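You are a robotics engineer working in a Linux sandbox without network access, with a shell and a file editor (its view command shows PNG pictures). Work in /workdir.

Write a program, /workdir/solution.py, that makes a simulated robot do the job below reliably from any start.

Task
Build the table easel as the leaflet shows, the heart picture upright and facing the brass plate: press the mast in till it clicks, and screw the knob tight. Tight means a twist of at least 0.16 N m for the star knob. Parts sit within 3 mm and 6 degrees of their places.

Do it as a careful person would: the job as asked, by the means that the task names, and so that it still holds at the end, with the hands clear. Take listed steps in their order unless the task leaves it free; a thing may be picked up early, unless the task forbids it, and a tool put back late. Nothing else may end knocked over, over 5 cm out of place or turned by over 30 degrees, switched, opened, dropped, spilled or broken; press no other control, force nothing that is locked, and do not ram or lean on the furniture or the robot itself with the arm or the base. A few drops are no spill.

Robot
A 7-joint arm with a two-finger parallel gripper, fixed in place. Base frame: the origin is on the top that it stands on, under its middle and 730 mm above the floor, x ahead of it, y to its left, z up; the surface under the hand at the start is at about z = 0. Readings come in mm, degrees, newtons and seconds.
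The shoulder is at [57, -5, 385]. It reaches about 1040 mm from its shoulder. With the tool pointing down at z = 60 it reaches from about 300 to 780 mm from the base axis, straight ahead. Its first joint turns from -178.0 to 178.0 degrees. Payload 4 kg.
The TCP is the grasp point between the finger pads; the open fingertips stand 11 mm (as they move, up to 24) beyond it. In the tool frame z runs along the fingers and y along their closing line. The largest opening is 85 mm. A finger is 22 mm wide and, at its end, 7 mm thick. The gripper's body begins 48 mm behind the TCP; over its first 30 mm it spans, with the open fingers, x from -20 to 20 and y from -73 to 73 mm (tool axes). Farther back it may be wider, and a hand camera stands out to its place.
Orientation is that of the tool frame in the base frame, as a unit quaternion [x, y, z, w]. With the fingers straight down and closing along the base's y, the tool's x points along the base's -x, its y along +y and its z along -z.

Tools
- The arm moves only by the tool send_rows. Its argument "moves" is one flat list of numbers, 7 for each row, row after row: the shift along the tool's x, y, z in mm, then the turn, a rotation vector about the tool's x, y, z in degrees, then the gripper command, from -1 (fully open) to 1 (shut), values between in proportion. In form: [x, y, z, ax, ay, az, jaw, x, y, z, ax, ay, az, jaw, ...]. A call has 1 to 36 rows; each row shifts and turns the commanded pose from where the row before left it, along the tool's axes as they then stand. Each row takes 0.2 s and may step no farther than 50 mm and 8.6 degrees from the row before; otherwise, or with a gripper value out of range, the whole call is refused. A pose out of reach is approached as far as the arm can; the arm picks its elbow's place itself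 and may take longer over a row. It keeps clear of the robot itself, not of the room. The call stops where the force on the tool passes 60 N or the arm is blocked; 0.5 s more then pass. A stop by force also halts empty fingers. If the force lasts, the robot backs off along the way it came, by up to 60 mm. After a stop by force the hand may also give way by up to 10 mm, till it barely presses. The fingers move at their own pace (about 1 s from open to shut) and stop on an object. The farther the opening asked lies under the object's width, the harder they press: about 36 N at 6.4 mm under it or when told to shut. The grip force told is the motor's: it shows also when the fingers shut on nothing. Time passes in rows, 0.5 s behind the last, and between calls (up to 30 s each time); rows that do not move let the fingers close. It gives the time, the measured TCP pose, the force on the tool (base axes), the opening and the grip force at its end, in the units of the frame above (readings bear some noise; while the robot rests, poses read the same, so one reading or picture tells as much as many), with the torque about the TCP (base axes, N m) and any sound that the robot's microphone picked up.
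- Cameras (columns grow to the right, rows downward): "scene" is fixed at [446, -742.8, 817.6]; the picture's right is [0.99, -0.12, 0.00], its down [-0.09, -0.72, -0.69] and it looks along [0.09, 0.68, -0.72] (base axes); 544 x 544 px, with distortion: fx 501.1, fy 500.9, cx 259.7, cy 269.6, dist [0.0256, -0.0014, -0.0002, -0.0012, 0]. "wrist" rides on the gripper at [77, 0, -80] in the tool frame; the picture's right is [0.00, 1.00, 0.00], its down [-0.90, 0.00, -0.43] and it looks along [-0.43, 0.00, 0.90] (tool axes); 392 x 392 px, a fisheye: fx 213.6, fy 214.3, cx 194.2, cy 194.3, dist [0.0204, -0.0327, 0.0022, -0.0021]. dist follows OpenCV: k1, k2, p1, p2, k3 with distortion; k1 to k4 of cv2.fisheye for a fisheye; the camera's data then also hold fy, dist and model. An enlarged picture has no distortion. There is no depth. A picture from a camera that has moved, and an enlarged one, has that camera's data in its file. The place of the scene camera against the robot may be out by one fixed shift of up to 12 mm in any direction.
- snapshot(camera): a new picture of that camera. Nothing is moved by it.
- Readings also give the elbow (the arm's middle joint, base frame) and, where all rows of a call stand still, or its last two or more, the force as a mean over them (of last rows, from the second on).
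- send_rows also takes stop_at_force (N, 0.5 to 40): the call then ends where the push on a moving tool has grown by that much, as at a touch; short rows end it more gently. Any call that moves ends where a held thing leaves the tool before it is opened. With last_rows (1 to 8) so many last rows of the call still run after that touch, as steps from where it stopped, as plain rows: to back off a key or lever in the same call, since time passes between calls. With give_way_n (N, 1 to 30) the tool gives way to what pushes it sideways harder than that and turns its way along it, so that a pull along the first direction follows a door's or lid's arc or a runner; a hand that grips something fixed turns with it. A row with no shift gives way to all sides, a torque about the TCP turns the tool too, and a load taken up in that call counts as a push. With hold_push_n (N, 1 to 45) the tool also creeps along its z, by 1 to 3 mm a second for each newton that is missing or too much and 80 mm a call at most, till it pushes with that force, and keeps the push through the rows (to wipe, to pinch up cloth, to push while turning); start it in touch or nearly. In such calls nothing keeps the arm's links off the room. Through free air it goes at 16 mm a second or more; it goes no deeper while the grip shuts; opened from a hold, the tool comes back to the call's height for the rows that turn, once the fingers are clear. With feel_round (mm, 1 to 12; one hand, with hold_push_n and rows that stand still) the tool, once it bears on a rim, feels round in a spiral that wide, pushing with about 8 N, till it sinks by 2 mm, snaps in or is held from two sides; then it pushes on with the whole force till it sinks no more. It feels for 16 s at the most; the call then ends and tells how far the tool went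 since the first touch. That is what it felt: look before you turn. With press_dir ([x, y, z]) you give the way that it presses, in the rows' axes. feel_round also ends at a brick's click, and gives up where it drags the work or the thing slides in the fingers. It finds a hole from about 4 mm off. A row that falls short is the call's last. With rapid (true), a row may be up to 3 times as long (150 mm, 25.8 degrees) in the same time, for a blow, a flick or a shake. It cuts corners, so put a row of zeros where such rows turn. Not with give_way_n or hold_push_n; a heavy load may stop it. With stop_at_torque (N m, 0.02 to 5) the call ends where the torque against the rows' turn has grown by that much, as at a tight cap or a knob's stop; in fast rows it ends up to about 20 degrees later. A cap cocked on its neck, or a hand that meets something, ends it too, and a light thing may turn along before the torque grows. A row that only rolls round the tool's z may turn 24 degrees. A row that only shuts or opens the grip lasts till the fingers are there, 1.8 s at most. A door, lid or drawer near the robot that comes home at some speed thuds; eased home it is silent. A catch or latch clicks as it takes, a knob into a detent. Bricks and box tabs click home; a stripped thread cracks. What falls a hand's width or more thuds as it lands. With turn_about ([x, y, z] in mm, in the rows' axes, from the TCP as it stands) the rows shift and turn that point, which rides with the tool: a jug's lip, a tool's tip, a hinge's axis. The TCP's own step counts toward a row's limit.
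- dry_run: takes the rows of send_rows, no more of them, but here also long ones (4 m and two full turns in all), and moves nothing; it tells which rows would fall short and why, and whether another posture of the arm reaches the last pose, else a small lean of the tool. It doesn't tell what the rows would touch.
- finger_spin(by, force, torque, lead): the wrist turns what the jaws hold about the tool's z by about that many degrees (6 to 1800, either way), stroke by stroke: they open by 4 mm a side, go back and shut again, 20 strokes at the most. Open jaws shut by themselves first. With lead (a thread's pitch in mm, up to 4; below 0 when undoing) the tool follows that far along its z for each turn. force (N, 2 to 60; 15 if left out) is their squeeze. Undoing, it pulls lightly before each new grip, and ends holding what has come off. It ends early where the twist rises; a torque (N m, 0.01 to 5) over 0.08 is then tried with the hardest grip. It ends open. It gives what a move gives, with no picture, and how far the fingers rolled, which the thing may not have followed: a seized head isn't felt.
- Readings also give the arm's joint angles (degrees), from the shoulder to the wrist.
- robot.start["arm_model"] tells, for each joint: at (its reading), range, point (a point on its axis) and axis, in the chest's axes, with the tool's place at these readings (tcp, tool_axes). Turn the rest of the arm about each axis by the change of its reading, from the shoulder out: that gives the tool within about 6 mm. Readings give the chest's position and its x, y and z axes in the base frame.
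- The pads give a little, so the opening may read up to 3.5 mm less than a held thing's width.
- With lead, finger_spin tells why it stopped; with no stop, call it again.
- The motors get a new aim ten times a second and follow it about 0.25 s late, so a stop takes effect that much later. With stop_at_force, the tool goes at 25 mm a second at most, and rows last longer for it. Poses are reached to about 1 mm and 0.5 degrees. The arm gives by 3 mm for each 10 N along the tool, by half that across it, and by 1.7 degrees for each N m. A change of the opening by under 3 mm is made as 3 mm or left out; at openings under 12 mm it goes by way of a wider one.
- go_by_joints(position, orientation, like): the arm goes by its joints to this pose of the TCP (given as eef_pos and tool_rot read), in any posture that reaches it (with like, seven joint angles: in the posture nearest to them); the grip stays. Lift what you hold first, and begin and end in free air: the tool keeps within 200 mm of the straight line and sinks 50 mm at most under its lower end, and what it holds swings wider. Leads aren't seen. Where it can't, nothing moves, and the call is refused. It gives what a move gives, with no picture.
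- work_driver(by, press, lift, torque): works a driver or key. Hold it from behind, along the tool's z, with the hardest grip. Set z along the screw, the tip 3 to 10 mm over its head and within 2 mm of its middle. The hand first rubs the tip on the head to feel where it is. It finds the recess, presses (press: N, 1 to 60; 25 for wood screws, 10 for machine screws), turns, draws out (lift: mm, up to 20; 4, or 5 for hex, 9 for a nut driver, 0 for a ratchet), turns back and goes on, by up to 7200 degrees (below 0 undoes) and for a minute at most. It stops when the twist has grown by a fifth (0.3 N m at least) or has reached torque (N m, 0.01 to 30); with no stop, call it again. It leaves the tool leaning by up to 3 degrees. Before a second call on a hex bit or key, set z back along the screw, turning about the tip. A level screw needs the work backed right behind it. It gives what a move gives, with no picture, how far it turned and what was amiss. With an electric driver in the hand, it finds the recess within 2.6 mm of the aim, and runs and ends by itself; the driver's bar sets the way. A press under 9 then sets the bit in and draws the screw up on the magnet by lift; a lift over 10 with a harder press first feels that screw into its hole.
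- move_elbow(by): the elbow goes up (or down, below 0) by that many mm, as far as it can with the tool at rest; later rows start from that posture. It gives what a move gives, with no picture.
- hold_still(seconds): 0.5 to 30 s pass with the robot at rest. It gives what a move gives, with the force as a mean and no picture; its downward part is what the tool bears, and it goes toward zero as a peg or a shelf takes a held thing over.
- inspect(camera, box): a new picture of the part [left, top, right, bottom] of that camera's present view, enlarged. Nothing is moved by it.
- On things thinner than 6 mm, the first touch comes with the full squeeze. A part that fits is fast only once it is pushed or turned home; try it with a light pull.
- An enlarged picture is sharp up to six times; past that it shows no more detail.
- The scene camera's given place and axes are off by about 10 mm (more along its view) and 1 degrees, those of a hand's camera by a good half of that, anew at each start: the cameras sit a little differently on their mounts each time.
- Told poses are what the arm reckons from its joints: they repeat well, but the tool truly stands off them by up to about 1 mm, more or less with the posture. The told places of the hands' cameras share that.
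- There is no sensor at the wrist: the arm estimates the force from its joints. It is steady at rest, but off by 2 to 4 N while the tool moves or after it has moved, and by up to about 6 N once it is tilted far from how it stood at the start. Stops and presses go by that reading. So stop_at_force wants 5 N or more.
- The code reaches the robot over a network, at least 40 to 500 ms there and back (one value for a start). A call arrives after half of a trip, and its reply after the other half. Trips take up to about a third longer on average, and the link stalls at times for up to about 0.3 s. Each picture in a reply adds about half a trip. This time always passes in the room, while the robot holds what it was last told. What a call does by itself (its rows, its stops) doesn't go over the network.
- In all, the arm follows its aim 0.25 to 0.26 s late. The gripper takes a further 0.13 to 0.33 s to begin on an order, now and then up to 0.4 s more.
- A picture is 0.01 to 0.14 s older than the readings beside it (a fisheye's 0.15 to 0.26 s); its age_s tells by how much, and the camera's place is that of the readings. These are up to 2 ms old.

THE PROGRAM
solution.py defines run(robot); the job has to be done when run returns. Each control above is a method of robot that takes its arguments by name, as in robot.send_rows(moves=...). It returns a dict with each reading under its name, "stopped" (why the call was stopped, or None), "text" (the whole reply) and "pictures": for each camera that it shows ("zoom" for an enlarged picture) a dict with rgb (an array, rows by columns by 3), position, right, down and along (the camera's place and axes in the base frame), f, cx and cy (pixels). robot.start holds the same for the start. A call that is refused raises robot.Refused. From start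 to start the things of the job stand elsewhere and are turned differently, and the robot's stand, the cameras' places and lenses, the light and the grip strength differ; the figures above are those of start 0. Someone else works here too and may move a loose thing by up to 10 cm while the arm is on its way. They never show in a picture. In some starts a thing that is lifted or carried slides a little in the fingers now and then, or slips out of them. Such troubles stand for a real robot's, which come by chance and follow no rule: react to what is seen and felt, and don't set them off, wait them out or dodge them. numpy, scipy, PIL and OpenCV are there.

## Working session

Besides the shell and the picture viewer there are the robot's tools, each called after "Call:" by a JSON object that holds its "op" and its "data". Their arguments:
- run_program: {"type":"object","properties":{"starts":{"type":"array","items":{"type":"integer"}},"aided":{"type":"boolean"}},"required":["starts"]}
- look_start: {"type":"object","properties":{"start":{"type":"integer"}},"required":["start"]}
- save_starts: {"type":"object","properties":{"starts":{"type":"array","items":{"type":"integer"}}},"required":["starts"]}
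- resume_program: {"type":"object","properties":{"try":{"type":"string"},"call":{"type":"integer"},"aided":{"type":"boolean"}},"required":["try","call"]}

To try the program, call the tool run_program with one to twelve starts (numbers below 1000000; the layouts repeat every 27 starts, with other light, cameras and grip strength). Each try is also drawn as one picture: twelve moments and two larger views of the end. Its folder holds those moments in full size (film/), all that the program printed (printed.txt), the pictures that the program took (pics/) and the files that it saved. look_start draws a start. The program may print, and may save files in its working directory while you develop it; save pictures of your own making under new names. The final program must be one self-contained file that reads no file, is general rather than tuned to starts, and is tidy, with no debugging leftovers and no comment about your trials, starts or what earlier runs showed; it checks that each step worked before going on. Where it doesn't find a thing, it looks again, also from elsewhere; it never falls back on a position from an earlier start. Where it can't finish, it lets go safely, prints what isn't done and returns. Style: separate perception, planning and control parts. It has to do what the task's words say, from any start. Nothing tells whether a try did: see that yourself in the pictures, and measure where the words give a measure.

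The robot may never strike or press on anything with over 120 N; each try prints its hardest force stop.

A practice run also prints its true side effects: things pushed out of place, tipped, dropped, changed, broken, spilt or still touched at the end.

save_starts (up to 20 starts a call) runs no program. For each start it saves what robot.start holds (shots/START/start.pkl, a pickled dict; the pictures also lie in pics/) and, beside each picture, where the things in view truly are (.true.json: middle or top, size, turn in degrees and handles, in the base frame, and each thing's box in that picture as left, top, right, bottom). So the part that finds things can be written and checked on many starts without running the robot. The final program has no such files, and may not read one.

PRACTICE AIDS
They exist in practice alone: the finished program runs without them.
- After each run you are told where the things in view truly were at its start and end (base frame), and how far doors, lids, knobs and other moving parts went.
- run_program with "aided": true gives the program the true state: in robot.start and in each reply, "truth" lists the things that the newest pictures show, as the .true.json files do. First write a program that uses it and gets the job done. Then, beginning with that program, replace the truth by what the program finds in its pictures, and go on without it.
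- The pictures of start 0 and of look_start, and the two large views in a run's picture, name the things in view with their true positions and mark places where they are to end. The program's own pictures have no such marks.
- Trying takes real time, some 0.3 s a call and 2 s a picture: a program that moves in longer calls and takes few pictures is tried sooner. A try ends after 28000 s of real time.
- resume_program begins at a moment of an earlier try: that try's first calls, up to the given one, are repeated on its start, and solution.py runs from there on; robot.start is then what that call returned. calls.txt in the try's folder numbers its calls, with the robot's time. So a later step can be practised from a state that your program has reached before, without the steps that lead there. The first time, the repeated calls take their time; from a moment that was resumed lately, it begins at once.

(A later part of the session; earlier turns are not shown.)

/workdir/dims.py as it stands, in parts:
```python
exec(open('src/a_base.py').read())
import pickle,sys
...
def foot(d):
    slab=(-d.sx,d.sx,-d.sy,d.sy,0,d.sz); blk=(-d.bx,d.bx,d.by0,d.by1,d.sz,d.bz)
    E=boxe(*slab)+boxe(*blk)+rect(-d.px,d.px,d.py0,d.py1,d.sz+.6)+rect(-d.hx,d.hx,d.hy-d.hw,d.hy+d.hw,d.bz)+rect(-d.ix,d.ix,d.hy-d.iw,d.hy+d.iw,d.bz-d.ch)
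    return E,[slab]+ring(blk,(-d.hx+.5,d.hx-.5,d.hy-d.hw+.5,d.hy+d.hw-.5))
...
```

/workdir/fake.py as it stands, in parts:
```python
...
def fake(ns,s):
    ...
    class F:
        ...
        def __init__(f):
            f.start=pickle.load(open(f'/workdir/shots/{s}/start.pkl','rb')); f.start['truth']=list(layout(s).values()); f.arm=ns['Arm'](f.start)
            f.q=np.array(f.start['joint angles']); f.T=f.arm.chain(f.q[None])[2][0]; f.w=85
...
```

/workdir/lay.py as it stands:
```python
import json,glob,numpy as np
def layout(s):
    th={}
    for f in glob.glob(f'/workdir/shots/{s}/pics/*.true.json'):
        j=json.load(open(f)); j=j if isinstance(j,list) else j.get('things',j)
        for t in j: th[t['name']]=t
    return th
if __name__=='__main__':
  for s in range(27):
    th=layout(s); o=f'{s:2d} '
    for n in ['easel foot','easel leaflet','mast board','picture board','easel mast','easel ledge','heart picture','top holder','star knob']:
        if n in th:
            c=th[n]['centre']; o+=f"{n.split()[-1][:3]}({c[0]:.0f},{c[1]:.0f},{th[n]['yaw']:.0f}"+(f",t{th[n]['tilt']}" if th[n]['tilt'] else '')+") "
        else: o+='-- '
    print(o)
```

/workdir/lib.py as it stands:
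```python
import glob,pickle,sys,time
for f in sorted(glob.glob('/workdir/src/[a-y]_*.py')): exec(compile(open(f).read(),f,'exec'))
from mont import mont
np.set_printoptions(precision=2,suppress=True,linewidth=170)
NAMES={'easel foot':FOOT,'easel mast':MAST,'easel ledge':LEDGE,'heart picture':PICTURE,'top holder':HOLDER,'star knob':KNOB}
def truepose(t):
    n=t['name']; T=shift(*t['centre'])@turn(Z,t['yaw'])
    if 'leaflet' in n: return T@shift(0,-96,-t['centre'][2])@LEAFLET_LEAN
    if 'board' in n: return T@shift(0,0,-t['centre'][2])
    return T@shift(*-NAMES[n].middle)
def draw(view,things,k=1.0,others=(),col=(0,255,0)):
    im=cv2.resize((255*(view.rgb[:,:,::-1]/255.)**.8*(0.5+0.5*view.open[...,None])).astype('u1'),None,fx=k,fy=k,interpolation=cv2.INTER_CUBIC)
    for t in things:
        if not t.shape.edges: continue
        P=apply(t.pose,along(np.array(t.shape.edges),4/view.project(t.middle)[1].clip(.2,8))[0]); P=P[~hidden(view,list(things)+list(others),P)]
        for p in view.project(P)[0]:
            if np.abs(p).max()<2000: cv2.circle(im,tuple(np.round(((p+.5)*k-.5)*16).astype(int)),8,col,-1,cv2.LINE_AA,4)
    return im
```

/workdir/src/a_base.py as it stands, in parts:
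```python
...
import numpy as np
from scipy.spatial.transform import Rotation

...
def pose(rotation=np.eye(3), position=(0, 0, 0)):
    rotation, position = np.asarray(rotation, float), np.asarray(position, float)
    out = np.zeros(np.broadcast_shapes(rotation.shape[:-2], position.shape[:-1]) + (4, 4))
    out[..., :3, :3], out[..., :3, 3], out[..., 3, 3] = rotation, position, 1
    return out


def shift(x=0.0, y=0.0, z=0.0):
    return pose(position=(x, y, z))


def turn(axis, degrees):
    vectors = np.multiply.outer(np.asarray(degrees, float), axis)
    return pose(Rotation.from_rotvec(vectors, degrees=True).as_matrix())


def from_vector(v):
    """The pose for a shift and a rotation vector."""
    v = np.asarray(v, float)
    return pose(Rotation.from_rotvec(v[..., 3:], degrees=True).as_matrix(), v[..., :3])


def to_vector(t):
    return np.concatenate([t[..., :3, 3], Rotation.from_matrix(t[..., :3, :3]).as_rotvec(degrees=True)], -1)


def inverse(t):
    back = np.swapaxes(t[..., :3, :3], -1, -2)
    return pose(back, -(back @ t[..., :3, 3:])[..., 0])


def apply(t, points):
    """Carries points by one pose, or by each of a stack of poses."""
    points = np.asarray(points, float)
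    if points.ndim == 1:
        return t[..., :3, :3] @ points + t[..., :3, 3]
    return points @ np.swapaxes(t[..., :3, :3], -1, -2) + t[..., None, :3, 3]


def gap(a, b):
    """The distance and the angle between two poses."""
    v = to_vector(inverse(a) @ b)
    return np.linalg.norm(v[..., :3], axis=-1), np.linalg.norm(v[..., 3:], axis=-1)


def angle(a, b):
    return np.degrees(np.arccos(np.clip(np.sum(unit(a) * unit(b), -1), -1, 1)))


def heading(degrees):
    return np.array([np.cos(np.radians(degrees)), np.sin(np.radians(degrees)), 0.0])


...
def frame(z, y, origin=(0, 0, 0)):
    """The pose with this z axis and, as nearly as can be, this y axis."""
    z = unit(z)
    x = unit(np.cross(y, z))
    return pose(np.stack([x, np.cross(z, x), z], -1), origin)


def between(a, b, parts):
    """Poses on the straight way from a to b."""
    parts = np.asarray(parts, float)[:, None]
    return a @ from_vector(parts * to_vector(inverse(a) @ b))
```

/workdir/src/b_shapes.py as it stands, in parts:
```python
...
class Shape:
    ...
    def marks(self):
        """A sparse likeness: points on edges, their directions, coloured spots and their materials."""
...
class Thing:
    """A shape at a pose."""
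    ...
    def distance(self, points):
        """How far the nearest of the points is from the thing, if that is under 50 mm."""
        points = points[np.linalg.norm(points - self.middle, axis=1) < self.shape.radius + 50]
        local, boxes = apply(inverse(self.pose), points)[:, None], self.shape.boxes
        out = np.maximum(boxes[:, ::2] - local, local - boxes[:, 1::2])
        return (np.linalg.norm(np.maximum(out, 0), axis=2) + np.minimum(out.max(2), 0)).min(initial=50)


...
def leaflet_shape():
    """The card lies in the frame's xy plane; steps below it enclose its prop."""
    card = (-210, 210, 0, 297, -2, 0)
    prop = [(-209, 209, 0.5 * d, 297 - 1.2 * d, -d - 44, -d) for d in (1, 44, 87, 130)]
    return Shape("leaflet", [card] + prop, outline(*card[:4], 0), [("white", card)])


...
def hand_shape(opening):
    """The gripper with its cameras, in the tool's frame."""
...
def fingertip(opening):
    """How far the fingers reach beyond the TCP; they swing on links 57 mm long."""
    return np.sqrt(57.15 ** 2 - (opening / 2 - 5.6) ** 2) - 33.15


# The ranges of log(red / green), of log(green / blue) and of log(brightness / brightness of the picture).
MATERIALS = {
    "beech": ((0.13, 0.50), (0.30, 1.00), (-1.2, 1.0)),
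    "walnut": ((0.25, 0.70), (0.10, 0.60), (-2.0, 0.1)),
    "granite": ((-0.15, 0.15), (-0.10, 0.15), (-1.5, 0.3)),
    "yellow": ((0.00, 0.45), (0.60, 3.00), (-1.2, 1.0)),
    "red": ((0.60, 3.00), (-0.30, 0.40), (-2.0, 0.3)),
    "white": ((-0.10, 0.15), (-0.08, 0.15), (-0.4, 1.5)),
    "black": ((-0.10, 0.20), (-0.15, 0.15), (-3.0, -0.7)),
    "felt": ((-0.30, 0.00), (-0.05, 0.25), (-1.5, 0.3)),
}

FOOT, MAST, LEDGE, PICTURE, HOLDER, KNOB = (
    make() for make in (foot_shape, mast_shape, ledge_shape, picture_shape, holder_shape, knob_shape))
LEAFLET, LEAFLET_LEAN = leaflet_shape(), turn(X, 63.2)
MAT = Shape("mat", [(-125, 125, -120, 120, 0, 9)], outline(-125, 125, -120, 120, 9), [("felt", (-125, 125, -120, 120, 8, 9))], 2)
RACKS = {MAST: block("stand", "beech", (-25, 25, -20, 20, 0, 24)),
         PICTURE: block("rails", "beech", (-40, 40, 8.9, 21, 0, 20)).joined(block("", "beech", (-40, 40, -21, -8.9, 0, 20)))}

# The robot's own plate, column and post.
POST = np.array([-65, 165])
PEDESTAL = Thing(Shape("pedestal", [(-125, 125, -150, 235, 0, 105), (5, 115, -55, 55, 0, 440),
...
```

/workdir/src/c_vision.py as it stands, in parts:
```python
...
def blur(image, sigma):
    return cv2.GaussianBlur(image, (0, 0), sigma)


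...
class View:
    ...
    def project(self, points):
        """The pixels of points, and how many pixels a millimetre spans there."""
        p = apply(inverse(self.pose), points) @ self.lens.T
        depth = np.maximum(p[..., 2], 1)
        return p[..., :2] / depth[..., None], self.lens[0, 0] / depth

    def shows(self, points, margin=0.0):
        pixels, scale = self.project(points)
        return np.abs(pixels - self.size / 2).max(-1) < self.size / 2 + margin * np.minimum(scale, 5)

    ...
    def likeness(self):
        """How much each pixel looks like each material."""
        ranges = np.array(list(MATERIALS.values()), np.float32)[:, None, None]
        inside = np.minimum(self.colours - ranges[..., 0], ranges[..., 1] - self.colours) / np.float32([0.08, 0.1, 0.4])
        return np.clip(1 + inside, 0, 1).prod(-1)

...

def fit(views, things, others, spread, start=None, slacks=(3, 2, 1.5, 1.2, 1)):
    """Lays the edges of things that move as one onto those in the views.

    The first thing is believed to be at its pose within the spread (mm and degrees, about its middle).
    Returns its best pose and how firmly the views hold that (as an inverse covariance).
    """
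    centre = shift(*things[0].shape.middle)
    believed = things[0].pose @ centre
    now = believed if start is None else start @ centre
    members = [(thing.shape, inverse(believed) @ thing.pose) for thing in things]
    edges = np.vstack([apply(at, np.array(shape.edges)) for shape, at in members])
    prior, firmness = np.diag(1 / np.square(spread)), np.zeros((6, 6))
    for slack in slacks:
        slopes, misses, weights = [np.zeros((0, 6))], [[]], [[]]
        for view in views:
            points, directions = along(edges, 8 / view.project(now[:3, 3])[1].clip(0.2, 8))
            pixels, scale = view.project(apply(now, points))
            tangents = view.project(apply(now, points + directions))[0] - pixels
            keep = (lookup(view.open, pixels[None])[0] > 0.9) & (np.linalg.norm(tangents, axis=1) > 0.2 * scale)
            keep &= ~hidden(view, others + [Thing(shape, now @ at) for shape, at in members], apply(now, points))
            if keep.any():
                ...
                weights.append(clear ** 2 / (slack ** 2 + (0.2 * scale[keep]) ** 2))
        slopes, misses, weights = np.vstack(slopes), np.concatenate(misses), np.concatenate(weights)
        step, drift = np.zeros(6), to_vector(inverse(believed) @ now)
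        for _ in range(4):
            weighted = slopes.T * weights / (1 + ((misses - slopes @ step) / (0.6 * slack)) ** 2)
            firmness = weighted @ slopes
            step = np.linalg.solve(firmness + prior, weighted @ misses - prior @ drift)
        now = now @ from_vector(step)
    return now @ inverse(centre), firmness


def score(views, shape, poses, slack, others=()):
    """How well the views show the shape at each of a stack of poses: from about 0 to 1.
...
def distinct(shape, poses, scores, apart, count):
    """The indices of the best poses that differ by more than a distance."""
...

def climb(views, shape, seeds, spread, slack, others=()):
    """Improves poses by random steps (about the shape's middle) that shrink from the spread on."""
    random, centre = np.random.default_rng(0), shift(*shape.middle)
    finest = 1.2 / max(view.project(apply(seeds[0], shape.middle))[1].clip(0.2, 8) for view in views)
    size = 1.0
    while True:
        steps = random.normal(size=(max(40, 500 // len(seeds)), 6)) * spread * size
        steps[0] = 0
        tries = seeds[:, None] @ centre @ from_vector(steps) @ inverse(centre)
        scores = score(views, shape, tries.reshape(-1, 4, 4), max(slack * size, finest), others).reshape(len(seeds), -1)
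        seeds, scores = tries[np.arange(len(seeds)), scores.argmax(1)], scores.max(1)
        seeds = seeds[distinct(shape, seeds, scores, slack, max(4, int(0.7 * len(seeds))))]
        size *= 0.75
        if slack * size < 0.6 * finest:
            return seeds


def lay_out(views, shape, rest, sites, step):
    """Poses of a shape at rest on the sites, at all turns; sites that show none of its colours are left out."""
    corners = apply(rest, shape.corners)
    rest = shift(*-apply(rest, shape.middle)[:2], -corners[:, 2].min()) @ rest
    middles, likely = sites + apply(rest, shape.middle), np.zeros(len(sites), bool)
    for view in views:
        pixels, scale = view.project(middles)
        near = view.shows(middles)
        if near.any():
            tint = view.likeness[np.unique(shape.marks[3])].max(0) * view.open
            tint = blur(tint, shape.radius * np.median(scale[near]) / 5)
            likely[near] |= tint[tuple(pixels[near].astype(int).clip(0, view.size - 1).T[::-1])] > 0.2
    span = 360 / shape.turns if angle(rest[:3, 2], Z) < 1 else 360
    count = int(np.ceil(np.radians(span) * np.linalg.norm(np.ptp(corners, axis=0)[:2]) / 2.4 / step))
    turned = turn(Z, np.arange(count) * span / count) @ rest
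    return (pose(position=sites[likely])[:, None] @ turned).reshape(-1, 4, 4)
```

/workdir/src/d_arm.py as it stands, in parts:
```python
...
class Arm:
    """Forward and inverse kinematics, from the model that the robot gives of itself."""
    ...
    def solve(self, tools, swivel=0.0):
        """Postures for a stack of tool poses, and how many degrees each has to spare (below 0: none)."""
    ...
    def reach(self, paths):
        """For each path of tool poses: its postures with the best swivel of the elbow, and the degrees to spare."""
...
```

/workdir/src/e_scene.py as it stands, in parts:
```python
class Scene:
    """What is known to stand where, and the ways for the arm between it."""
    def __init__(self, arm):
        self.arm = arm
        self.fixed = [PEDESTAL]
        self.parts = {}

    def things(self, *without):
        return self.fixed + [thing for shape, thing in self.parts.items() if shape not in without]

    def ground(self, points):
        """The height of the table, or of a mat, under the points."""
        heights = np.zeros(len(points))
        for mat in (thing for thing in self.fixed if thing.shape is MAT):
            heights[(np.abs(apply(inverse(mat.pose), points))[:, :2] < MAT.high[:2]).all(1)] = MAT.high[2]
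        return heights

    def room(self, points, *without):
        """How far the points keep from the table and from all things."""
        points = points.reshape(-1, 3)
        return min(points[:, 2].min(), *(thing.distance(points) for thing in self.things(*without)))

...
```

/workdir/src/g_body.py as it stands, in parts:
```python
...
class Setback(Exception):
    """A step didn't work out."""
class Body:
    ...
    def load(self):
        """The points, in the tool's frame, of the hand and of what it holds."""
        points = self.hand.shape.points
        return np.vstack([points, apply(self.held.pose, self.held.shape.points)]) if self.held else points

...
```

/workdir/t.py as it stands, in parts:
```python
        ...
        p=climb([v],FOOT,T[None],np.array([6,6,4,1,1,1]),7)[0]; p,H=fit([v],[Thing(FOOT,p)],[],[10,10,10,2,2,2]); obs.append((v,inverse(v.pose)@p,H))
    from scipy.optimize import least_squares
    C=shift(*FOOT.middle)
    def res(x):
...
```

View /workdir/v/a.png

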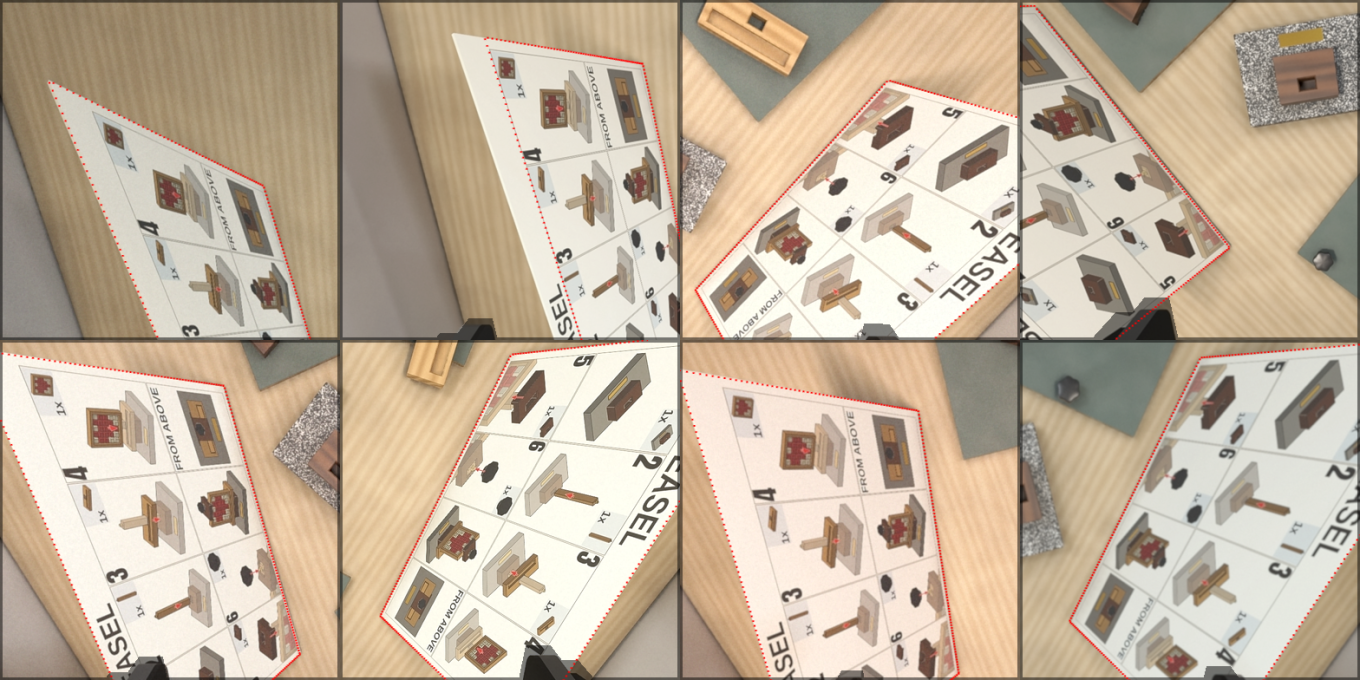

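```bash
cd /workdir; python3 - <<'E'
s=open('src/b_shapes.py').read()
s=s.replace('card = (-210, 210, 0, 297, -2, 0)','card = (-210, 210, 0, 305, -2, 0)').replace('(-209, 209, 0.5 * d, 297 - 1.2 * d, -d - 44, -d) for d in (1, 44, 87, 130)','(-209, 209, 0.6 * d, 305 - 1.2 * d, -d - 42, -d) for d in (1, 42, 83, 124)').replace('turn(X, 63.2)','turn(X, 59)')
a=s.index('MATERIALS = {'); b=s.index('FOOT, MAST, LEDGE')
s=s[:a]+'''MATERIALS = {
    "beech": ((0.15, 0.45), (0.30, 0.80), (-1.2, 1.0)),
    "walnut": ((0.20, 0.60), (0.10, 0.40), (-2.0, -0.3)),
    "granite": ((-0.08, 0.15), (-0.08, 0.15), (-1.2, 0.3)),
    "yellow": ((0.00, 0.45), (0.45, 3.00), (-1.2, 1.0)),
    "red": ((0.45, 3.00), (-0.30, 0.40), (-2.0, 0.3)),
    "white": ((-0.08, 0.15), (-0.08, 0.15), (-0.4, 1.5)),
    "black": ((-0.08, 0.15), (-0.12, 0.10), (-3.0, -0.6)),
    "felt": ((-0.30, 0.00), (-0.05, 0.25), (-1.5, 0.3)),
}

'''+s[b:]
s=s.replace('''
# The robot's own plate''','''
# The order of the leaflet. Each part's seat in the foot's frame, the part that it goes on or in, and
# how far above its seat it first meets that.
STEPS = {MAST: (shift(0, 20, 30), FOOT, 22), LEDGE: (shift(0, 9.5, 52), MAST, 150), PICTURE: (shift(0, -2.1, 64), LEDGE, 6),
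         HOLDER: (shift(0, 9.5, 175), MAST, 27), KNOB: (shift(0, 20, 201.5), MAST, 1)}

# The ways that a part can lie; the first is upright.
SIDES = [np.eye(4), turn(X, 90), turn(X, -90), turn(X, 180), turn(Y, 90), turn(Y, -90)]
RESTS = {FOOT: SIDES[:1], MAST: [SIDES[0], SIDES[1], SIDES[4]], LEDGE: SIDES, PICTURE: SIDES, HOLDER: SIDES,
         KNOB: [SIDES[0], SIDES[3], SIDES[1], turn(X, 65)]}

# The robot's own plate''')
open('src/b_shapes.py','w').write(s)

s=open('src/c_vision.py').read()
s=s.replace('''def fit(views, things, others, spread, start=None, slacks=(3, 2, 1.5, 1.2, 1)):''','''def fit(views, things, others, spread, start=None, axes=np.eye(3)):''')
s=s.replace('''    The first thing is believed to be at its pose within the spread (mm and degrees, about its middle).
''','''    The first thing is believed to be at its pose within the spread (along the axes, and about them at its middle).
''')
s=s.replace('''    centre = shift(*things[0].shape.middle)
    believed = things[0].pose @ centre
    now = believed if start is None else start @ centre
    members = [(thing.shape, inverse(believed) @ thing.pose) for thing in things]
''','''    believed = pose(axes, things[0].middle)
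    members = [(thing.shape, inverse(believed) @ thing.pose) for thing in things]
    now = believed if start is None else start @ inverse(members[0][1])
''').replace('for slack in slacks:','for slack in (3, 2, 1.5, 1.2, 1):').replace('return now @ inverse(centre), firmness','return now @ members[0][1], firmness')
s=s.replace('''def climb(views, shape, seeds, spread, slack, others=()):
    """Improves poses by random steps (about the shape's middle) that shrink from the spread on."""
    random, centre = np.random.default_rng(0), shift(*shape.middle)
''','''def climb(views, shape, seeds, spread, slack, others=(), axes=np.eye(3)):
    """Improves poses by random steps that shrink from the spread on."""
    random = np.random.default_rng(0)
''').replace('''        tries = seeds[:, None] @ centre @ from_vector(steps) @ inverse(centre)
''','''        pivots = pose(axes, apply(seeds, shape.middle))[:, None]
        tries = pivots @ from_vector(steps) @ inverse(pivots) @ seeds[:, None]
''')
a=s.index('def lay_out(')
s=s[:a]+'''def resting(shape, rest):
    """The pose of a shape that lies in this way with its middle over the origin."""
    return shift(*-apply(rest, shape.middle)[:2], -apply(rest, shape.corners)[:, 2].min()) @ rest


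def lay_out(views, shape, rest, sites, step):
    """Poses of a shape at rest on the sites, at all turns; sites that show none of its colours are left out."""
    rest = resting(shape, rest)
    middles, likely = sites + apply(rest, shape.middle), np.zeros(len(sites), bool)
    for view in views:
        pixels, scale = view.project(middles)
        near = view.shows(middles, shape.radius / 2)
        if near.any():
            tint = view.likeness[np.unique(shape.marks[3])].max(0) * view.open
            tint = blur(tint, min(30, shape.radius * np.median(scale[near]) / 5))
            likely[near] |= tint[tuple(pixels[near].astype(int).clip(0, view.size - 1).T[::-1])] > 0.15
    span = 360 / shape.turns if angle(rest[:3, 2], Z) < 1 else 360
    across = np.linalg.norm(np.ptp(apply(rest, shape.corners), axis=0)[:2])
    count = int(np.ceil(np.radians(span) * across / 2.4 / step))
    return (pose(position=sites[likely])[:, None] @ turn(Z, np.arange(count) * span / count) @ rest).reshape(-1, 4, 4)


def search(views, shape, rests, ground, centre, radius, hints=(), others=()):
    """The best score and pose of a shape that lies somewhere within the radius."""
    step = 3 + 0.12 * np.prod(shape.high - shape.low) ** (1 / 3)
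    ticks = np.arange(-radius, radius + 1, step)
    sites = np.stack(np.meshgrid(centre[0] + ticks, centre[1] + ticks, 0.0), -1).reshape(-1, 3)
    sites = sites[np.linalg.norm((sites - centre)[:, :2], axis=1) <= radius]
    sites[:, 2] = ground(sites)
    poses = np.concatenate([lay_out(views, shape, rest, sites, step) for rest in rests])
    if len(poses):
        poses = poses[distinct(shape, poses, score(views, shape, poses, 0.6 * step), 2 * step, 40)]
    poses = np.concatenate([np.reshape(hints, (-1, 4, 4)), poses])
    if not len(poses):
        return 0.0, None
    tilt = 5 if shape in (LEDGE, HOLDER) else 0.7
    spread = np.array([step / 2, step / 2, 2, tilt, tilt, np.degrees(step / shape.radius) / 2])
    poses = climb(views, shape, poses, spread, 0.6 * step)
    poses = [fit(views, [Thing(shape, at)], list(others), (5, 5, 4, tilt, tilt, 3))[0] for at in poses]
    return max(((score(views, shape, at[None], 0.5, others)[0], at) for at in poses), key=lambda found: found[0])


def mount_error(sightings, foot):
    """How the camera truly sits on the hand, from views of the foot; also the foot's pose and the worst misfit."""
    def misfits(x):
        error, where = from_vector(x[:6]), foot.pose @ from_vector(x[6:])
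        out = [x[:6] / (6, 6, 8, 0.7, 0.7, 0.7), np.degrees(where[:2, 2]) / 0.3]
        for view, seen, firmness in sightings:
            seen = Thing(FOOT, view.told @ error @ inverse(view.pose) @ seen)
            off = np.r_[apply(where, FOOT.middle) - seen.middle, to_vector(where @ inverse(seen.pose))[3:]]
            doubt = np.linalg.inv(firmness + 1e-3 * np.eye(6)) + np.diag(np.square([0.3, 0.3, 0.3, 0.1, 0.1, 0.1]))
            out.append(np.linalg.solve(np.linalg.cholesky(doubt), off))
        return np.concatenate(out)

    best = least_squares(misfits, np.zeros(12))
    return from_vector(best.x[:6]), foot.pose @ from_vector(best.x[6:]), np.abs(best.fun).max()
'''
open('src/c_vision.py','w').write(s)
s=open('src/a_base.py').read()
s=s.replace('from scipy.spatial','from scipy.optimize import least_squares\nfrom scipy.spatial')
open('src/a_base.py','w').write(s)

s=open('src/e_scene.py').read()
s=s.replace('''        self.parts = {}
''','''        self.parts = {}
        self.seated = []
        self.table = 0.0
''').replace('heights = np.zeros(len(points))','heights = np.full(len(points), self.table)').replace('.all(1)] = MAT.high[2]','.all(1)] = self.table + MAT.high[2]')
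s=s.replace('return min(points[:, 2].min(), *(','return min(points[:, 2].min() - self.table, *(')
s=s.replace('''    def ground(self''','''    def move_foot(self, to):
        """Notes a new pose of the foot, and with it of all that sits on it."""
        self.parts[FOOT] = Thing(FOOT, to)
        self.parts.update({shape: Thing(shape, to @ STEPS[shape][0]) for shape in self.seated})

    def seat(self, shape):
        """Where a part belongs, going by the pose of the part that it goes on."""
        seat, base, _ = STEPS[shape]
        return self.parts[base].pose @ (seat if base is FOOT else inverse(STEPS[base][0]) @ seat)

    def ground(self''')
open('src/e_scene.py','w').write(s)
E
cat > src/f_grasps.py <<'E'


def pinches(shape):
    """Where the pads may press on a part: (point, closing axis, width, drawback)."""
    if shape is MAST:
        return [((0, 0, z), axis, width, (132 - z) / 50 + (axis is X) * 0.2)
                for z in (132, 108, 84) for axis, width in ((Y, 14), (X, 22))]
    if shape is LEDGE:
        return ([((x, 0, z), Y, 52.8, (z - 9) / 6 + abs(x) / 100) for x in (-58, -50, -25, 0, 25, 50, 58) for z in (9, 11.5, 14, 16)]
                + [((x, y, 9), Z, 18, 1) for x in (-55, -30, 30, 55) for y in (-15, 0, 15)])
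    if shape is PICTURE:
        return [((x, 0, 58.5 + z), Y, 16, (abs(x) + abs(z)) / 80) for x in (-45, -38, 0, 38, 45) for z in (-45, -38, 0, 38, 45)]
    if shape is HOLDER:
        return ([((x, 0, z), Y, 53, (z - 9) / 6 + abs(x) / 20) for x in (-12, 0, 12) for z in (9, 11.5, 14, 16)]
                + [((0, 13, z), X, 56, 1 + (z - 9) / 6) for z in (9, 11.5, 14, 16)]
                + [((x, 12, 9), Z, 18, 1) for x in (-18, 18)])
    return [((0, 0, z), heading(a), 32, (z - 14) / 4) for a in range(0, 180, 30) for z in (14, 16.5)]


class Grasps:
    """A set of tool poses in a part's frame, with the widths that they grip and their drawbacks."""

    def __init__(self, tools, widths, drawbacks):
        self.tools, self.widths, self.drawbacks = np.array(tools), np.array(widths), np.array(drawbacks)

    def __getitem__(self, chosen):
        return Grasps(self.tools[chosen], self.widths[chosen], self.drawbacks[chosen])


@functools.lru_cache(None)
def grasps_of(shape):
    tools, widths, drawbacks = [], [], []
    for (point, axis, width, drawback), side in itertools.product(pinches(shape), (1, -1)):
        fan = shift(*point) @ turn(axis, np.arange(0, 360, 7.5)) @ frame(Y if axis is Z else -Z, side * axis)
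        tools += list(fan @ shift(z=8 - fingertip(width)))
        widths += [width] * len(fan)
        drawbacks += list(drawback + 1.5 * (fan[:, 0, 0] * point[0] < -10))
    return Grasps(tools, widths, drawbacks)


class Handling:
    """Chooses how to take a part and where to bring it: to its seat or, to take it anew, to a free spot."""

    BACK, HOVER = 85, 22

    def __init__(self, scene, shape):
        self.scene, self.shape, self.grasps = scene, shape, grasps_of(shape)

    def path(self, at, tools, rise):
        """For each grasp: the tool drawn back from the part, on it, and with it raised."""
        on = at @ tools
        return np.stack([on @ shift(z=-self.BACK), on, pose(position=rise) @ on], -3)

    def costs(self, at, grasps, rise):
        """How awkward each grasp is with the part at this pose; infinite if the arm or the ground rules it out."""
        on = at @ grasps.tools
        lean = angle(on[:, :3, 2], -Z)
        lowest = on[:, 2, 3] + fingertip(grasps.widths) * on[:, 2, 2] - 11 * np.abs(on[:, 2, 0])
        todo = (lean < 80) & (lowest > apply(at, self.shape.corners)[:, 2].min() + 0.8)
        spare = np.full(len(on), -99.0)
        spare[todo] = self.scene.arm.reach(self.path(at, grasps.tools[todo], rise))[1]
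        return np.where(spare > 3, (lean / 35) ** 2 + np.maximum(0, 12 - spare) / 6, np.inf)

    def opening(self, at, tool, width, rise, gaps=(24, 14, 9)):
        """The opening with which the hand gets to and from this grasp without touching anything, or None."""
        back, on, raised = self.path(at, tool, rise)
        way, shut = between(back, on, np.linspace(0, 1, 7)), hand_shape(round(width)).points
        if self.scene.room(apply(between(on, raised, np.linspace(0, 1, 8)), shut), self.shape) < 0.5:
            return None
        for opening in np.minimum(85, width + np.array(gaps)):
            points = apply(way, hand_shape(round(opening)).points).reshape(-1, 3)
            if min(self.scene.room(points, self.shape), Thing(self.shape, at).distance(points)) > 2.5:
                return opening
        return None

    def lift(self):
        return (40 if self.shape in RACKS else 30) * Z

    def hover(self, seat):
        return (STEPS[self.shape][2] + self.HOVER) * seat[:3, 2]

    def seats(self):
        return self.scene.seat(self.shape) @ turn(Z, np.arange(self.shape.turns) * 360 / self.shape.turns)

    def seating_costs(self, grasps):
        """The costs of the grasps at each of the part's like turns in its seat."""
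        costs = np.array([self.costs(seat, grasps, self.hover(seat)) for seat in self.seats()])
        if self.shape is KNOB:
            costs[:, angle(grasps.tools[:, :3, 2], -Z) > 6] = np.inf
        return costs

    @functools.cached_property
    def endings(self):
        return self.seating_costs(self.grasps)

    def direct(self, at, extra=0.0):
        """The best grasp that takes the part from this pose to its seat, with the opening for it, or None."""
        grasps, seats = self.grasps, self.seats()
        useful = np.flatnonzero(np.isfinite(self.endings).any(0))
        costs = self.endings[:, useful] + (grasps.drawbacks + extra)[useful] + self.costs(at, grasps[useful], self.lift())
        for turned, k in cheapest(costs, 400):
            tool, width, seat = grasps.tools[useful[k]], grasps.widths[useful[k]], seats[turned]
            opening = self.opening(seat, tool, width, self.hover(seat), (14,)) and self.opening(at, tool, width, self.lift())
            if opening:
                return tool, width, opening
        return None

    def spots(self, rest):
        """Poses of the part at rest on free, level places in easy reach, the best first."""
        scene, rest = self.scene, resting(self.shape, rest)
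        known = np.vstack([thing.corners for thing in scene.fixed if thing.shape is MAT] + [scene.parts[FOOT].corners])
        table = cv2.convexHull(known[:, :2].astype(np.float32))
        sites = np.stack(np.meshgrid(np.arange(-300, 900, 25), np.arange(-700, 700, 25), 0.0), -1).reshape(-1, 3)
        sites = sites[[cv2.pointPolygonTest(table, site[:2].tolist(), True) > 30 for site in sites]]
        sites[:, 2] = scene.ground(sites)
        room = np.array([scene.room(site + np.array([[0, 0, 60], [0, 0, 120]]) + 40 * np.array([X, -X, Y, -Y])[:, None], self.shape)
                         for site in sites])
        awkward = np.abs(np.linalg.norm((sites - scene.arm.shoulder)[:, :2], axis=1) - 480) / 5 - room
        for site in sites[np.argsort(awkward)[:40]]:
            for at in shift(*site) @ turn(Z, np.arange(0, 360, 30)) @ rest:
                points = apply(at, self.shape.points)
                rim = site + (points - site) * (1.2, 1.2, 0)
                if np.ptp(scene.ground(rim)) < 1 and scene.room(points + 30 * Z, self.shape) > 20:
                    yield at

    def stopover(self, tool, width):
        """A free spot where the part can be put with this grasp, and then be taken to its seat."""
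        for at in itertools.islice(self.spots(RESTS[self.shape][0]), 60):
            if np.isfinite(self.costs(at, Grasps([tool], [width], [0]), self.lift())[0]):
                if self.opening(at, tool, width, self.lift(), (14,)) and self.direct(at):
                    return at
        return None

    def grasp(self, at, hand):
        """How to take the part: the tool's pose in its frame, the width to grip and the opening to come with."""
        extra = gap(hand, at @ self.grasps.tools)[1] / 150
        found = self.direct(at, extra)
        if found:
            return found
        grasps = self.grasps
        for (k,) in cheapest(self.costs(at, grasps, self.lift()) + grasps.drawbacks + extra, 400):
            opening = self.opening(at, grasps.tools[k], grasps.widths[k], self.lift())
            if opening and self.stopover(grasps.tools[k], grasps.widths[k]) is not None:
                return grasps.tools[k], grasps.widths[k], opening
        raise Setback(f"there is no way to take the {self.shape.name}")

    def destination(self, tool, width):
        """Where to bring the part with the grasp that it is held in, and whether that is its seat."""
        seats = self.seats()
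        for turned, _ in cheapest(self.seating_costs(Grasps([tool], [width], [0])), len(seats)):
            if self.opening(seats[turned], tool, width, self.hover(seats[turned]), (14, 9)):
                return seats[turned], True
        spot = self.stopover(tool, width)
        if spot is None:
            raise Setback(f"there is no place for the {self.shape.name}")
        return spot, False


def cheapest(costs, count):
    """The indices of the lowest finite costs, in order."""
    order = np.argsort(costs, axis=None)[:min(count, np.isfinite(costs).sum())]
    return zip(*np.unravel_index(order, costs.shape))
E
cat > t3.py <<'E'
from lib import *
from lay import layout
import os
def scene_of(s):
    th=layout(s)
    for f in glob.glob(f'runs/01[01]_start{s}/views.pkl'): th.update(pickle.load(open(f,'rb'))[1])
    sc=Scene(Arm(pickle.load(open(f'shots/{s}/start.pkl','rb'))))
    for n,t in th.items():
        T=truepose(t)
        if n in NAMES:
            sh=NAMES[n]
            if t['tilt']: T=shift(z=9-T[2,3])@T
            sc.parts[sh]=Thing(sh,T)
            if sh in RACKS: sc.fixed.append(Thing(RACKS[sh],T))
        else: sc.fixed.append(Thing(LEAFLET if 'leaf' in n else MAT,T))
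    for sh,off in ((MAST,(-70,45)),(PICTURE,(-20,80))):
        if not any(t.shape is MAT and np.linalg.norm(t.middle-sc.parts[sh].middle)<170 for t in sc.fixed): sc.fixed.append(Thing(MAT,sc.parts[sh].pose@shift(*off,-9)))
    return sc
if __name__=='__main__':
  for s in map(int,sys.argv[1:]):
    sc=scene_of(s); o=f'{s:2d} '; t0=time.time()
    for sh in STEPS:
        h=Handling(sc,sh); at=sc.parts[sh].pose
        try:
            for k in range(3):
                tool,w,op=h.grasp(at,turn(Y,180)); to,fin=h.destination(tool,w)
                o+=f"{sh.name.split()[-1][:3]}[{apply(tool,Z*(fingertip(w)-8)).round().astype(int).tolist()} l{angle(tool[:3,2],-Z):.0f} +{op-w:.0f}]".replace(', ',',')+(' ' if fin else f'>{to[:2,3].round()}'); at=to
                if fin: break
        except Setback as e: o+=f'FAIL({e}) '
        sc.seated.append(sh); sc.move_foot(sc.parts[FOOT].pose)
    print(o,f'{time.time()-t0:.0f}s',flush=True)
E
sed -i 's/@shift(0,-96,-t/@shift(0,-95,-t/' lib.py
export OMP_NUM_THREADS=1 OPENBLAS_NUM_THREADS=1; (timeout 500 python3 t3.py $(seq 0 13) > /tmp/o1 2>&1 ) & timeout 500 python3 t3.py $(seq 14 26) > /tmp/o2 2>&1; wait; cat /tmp/o1 /tmp/o2
```

```text
 0 mas[[0,0,132] l0 +24] led[[-58,0,12] l8 +24] pic[[-38,0,59] l0 +24] hol[[0,0,9] l0 +24] kno[[0,0,14] l0 +24]  2s
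 1 mas[[0,0,132] l0 +24] led[[-58,0,12] l8 +24] pic[[-38,0,58] l8 +24] hol[[0,0,9] l0 +24] kno[[0,0,14] l0 +24]  2s
 2 mas[[0,0,132] l0 +24] led[[58,0,12] l8 +9] pic[[-38,0,59] l0 +24] hol[[0,0,9] l0 +24] kno[[0,0,14] l0 +24]  2s
 3 mas[[0,0,132] l15 +24] led[[-58,0,12] l8 +24] pic[[38,0,59] l0 +24] hol[[0,0,9] l0 +24] kno[[0,0,14] l0 +24]  1s
 4 mas[[0,0,132] l0 +24] led[[58,0,12] l8 +24] pic[[-38,0,59] l0 +24] hol[[0,0,9] l0 +24] kno[[0,0,14] l30 +24]>[525. 150.]kno[[0,0,14] l0 +14]  3s
 5 mas[[0,0,132] l0 +24] led[[-58,0,12] l8 +24] pic[[-45,0,58] l15 +24] hol[[0,0,9] l0 +24] kno[[0,0,14] l0 +24]  2s
 6 mas[[0,0,132] l0 +24] led[[58,0,12] l8 +24] pic[[-38,0,58] l8 +24] hol[[0,0,9] l0 +24] kno[[0,0,14] l0 +24]  2s
 7 mas[[0,0,132] l0 +24] led[[50,0,12] l15 +24] pic[[-38,0,59] l0 +24] hol[[0,0,9] l0 +24] kno[[0,0,14] l15 +24]>[ 500. -150.]kno[[0,0,14] l0 +24]  6s
 8 mas[[0,0,132] l0 +24] led[[-58,0,12] l8 +24] pic[[-45,0,58] l8 +24] hol[[0,0,12] l8 +24] kno[[0,0,14] l0 +24]  2s
 9 mas[[0,0,132] l0 +24] led[[0,0,14] l38 +24]>[575. 275.]led[[58,0,12] l8 +24] pic[[-38,0,59] l0 +24] hol[[0,0,9] l0 +24] kno[[0,0,14] l0 +24]  4s
10 mas[[0,0,132] l0 +24] led[[50,0,12] l15 +24] pic[[-38,0,59] l0 +24] hol[[0,0,11] l15 +14] kno[[0,0,14] l0 +24]  1s
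11 mas[[0,0,132] l0 +24] led[[-50,0,12] l15 +24] pic[[-45,0,58] l8 +24] hol[[0,0,9] l0 +24] kno[[0,0,14] l0 +24]  1s
12 mas[[0,0,132] l0 +24] led[[-58,0,12] l8 +24] pic[[-38,0,58] l8 +24] hol[[0,0,9] l0 +24] kno[[0,0,14] l0 +24]  2s
13 mas[[0,0,132] l0 +24] led[[58,0,12] l8 +24] pic[[-45,0,59] l22 +24]>[525. -50.]pic[[38,0,59] l0 +24] hol[[0,0,9] l0 +24] kno[[0,0,14] l0 +24]  3s
14 mas[[0,0,132] l0 +24] led[[58,0,12] l15 +24] pic[[-38,0,59] l0 +24] hol[[0,0,9] l0 +24] kno[[0,0,14] l0 +24]  2s
15 mas[[0,0,132] l8 +24] led[[-58,0,12] l8 +24] pic[[38,0,59] l0 +24] hol[[0,0,9] l0 +24] kno[[0,0,14] l15 +24]>[225. 450.]kno[[0,0,14] l0 +24]  3s
16 mas[[0,0,132] l0 +24] led[[-58,0,12] l8 +24] pic[[-45,0,58] l8 +24] hol[[0,0,9] l0 +24] kno[[0,0,14] l0 +24]  1s
17 mas[[0,0,132] l0 +24] led[[-58,0,12] l8 +24] pic[[-45,0,59] l0 +24] hol[[0,0,9] l0 +24] kno[[0,0,14] l23 +24]>[550. -25.]kno[[0,0,14] l0 +24]  3s
18 mas[[0,0,132] l0 +24] led[[58,0,12] l8 +24] pic[[-38,0,59] l0 +24] hol[[0,0,9] l0 +24] kno[[0,0,14] l0 +24]  2s
19 mas[[0,0,132] l8 +24] led[[58,0,12] l8 +24] pic[[38,0,59] l0 +24] hol[[0,0,9] l0 +24] kno[[0,0,14] l15 +24]>[350. 325.]kno[[0,0,14] l0 +24]  2s
20 mas[[0,0,132] l0 +24] led[[-58,0,12] l15 +24] pic[[-38,0,59] l0 +24] hol[[0,0,9] l0 +24] kno[[0,0,14] l0 +24]  2s
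21 mas[[0,0,132] l0 +24] led[[58,0,12] l8 +24] pic[[-38,0,59] l0 +24] hol[[0,0,9] l0 +24] kno[[0,0,14] l0 +9]  2s
22 mas[[0,0,132] l0 +24] FAIL(there is no way to take the ledge) pic[[38,0,59] l0 +24] hol[[0,0,11] l15 +24] kno[[0,0,14] l0 +24]  2s
23 mas[[0,0,132] l0 +24] led[[-58,0,12] l15 +24] pic[[-38,0,59] l0 +24] hol[[0,0,9] l0 +24] kno[[0,0,16] l0 +24]  2s
24 mas[[0,0,132] l8 +24] led[[-58,0,12] l8 +24] pic[[38,0,59] l0 +24] hol[[0,0,9] l0 +24] kno[[0,0,14] l23 +24]>[525. 125.]kno[[0,0,14] l0 +24]  2s
25 mas[[0,0,132] l0 +24] led[[-58,0,12] l8 +9] pic[[-38,0,59] l0 +24] hol[[0,0,9] l0 +24] kno[[0,0,14] l0 +24]  2s
26 mas[[0,0,132] l0 +24] led[[-58,0,12] l8 +14] pic[[-38,0,58] l8 +24] hol[[0,0,9] l0 +24] kno[[0,0,14] l0 +24]  2s
```

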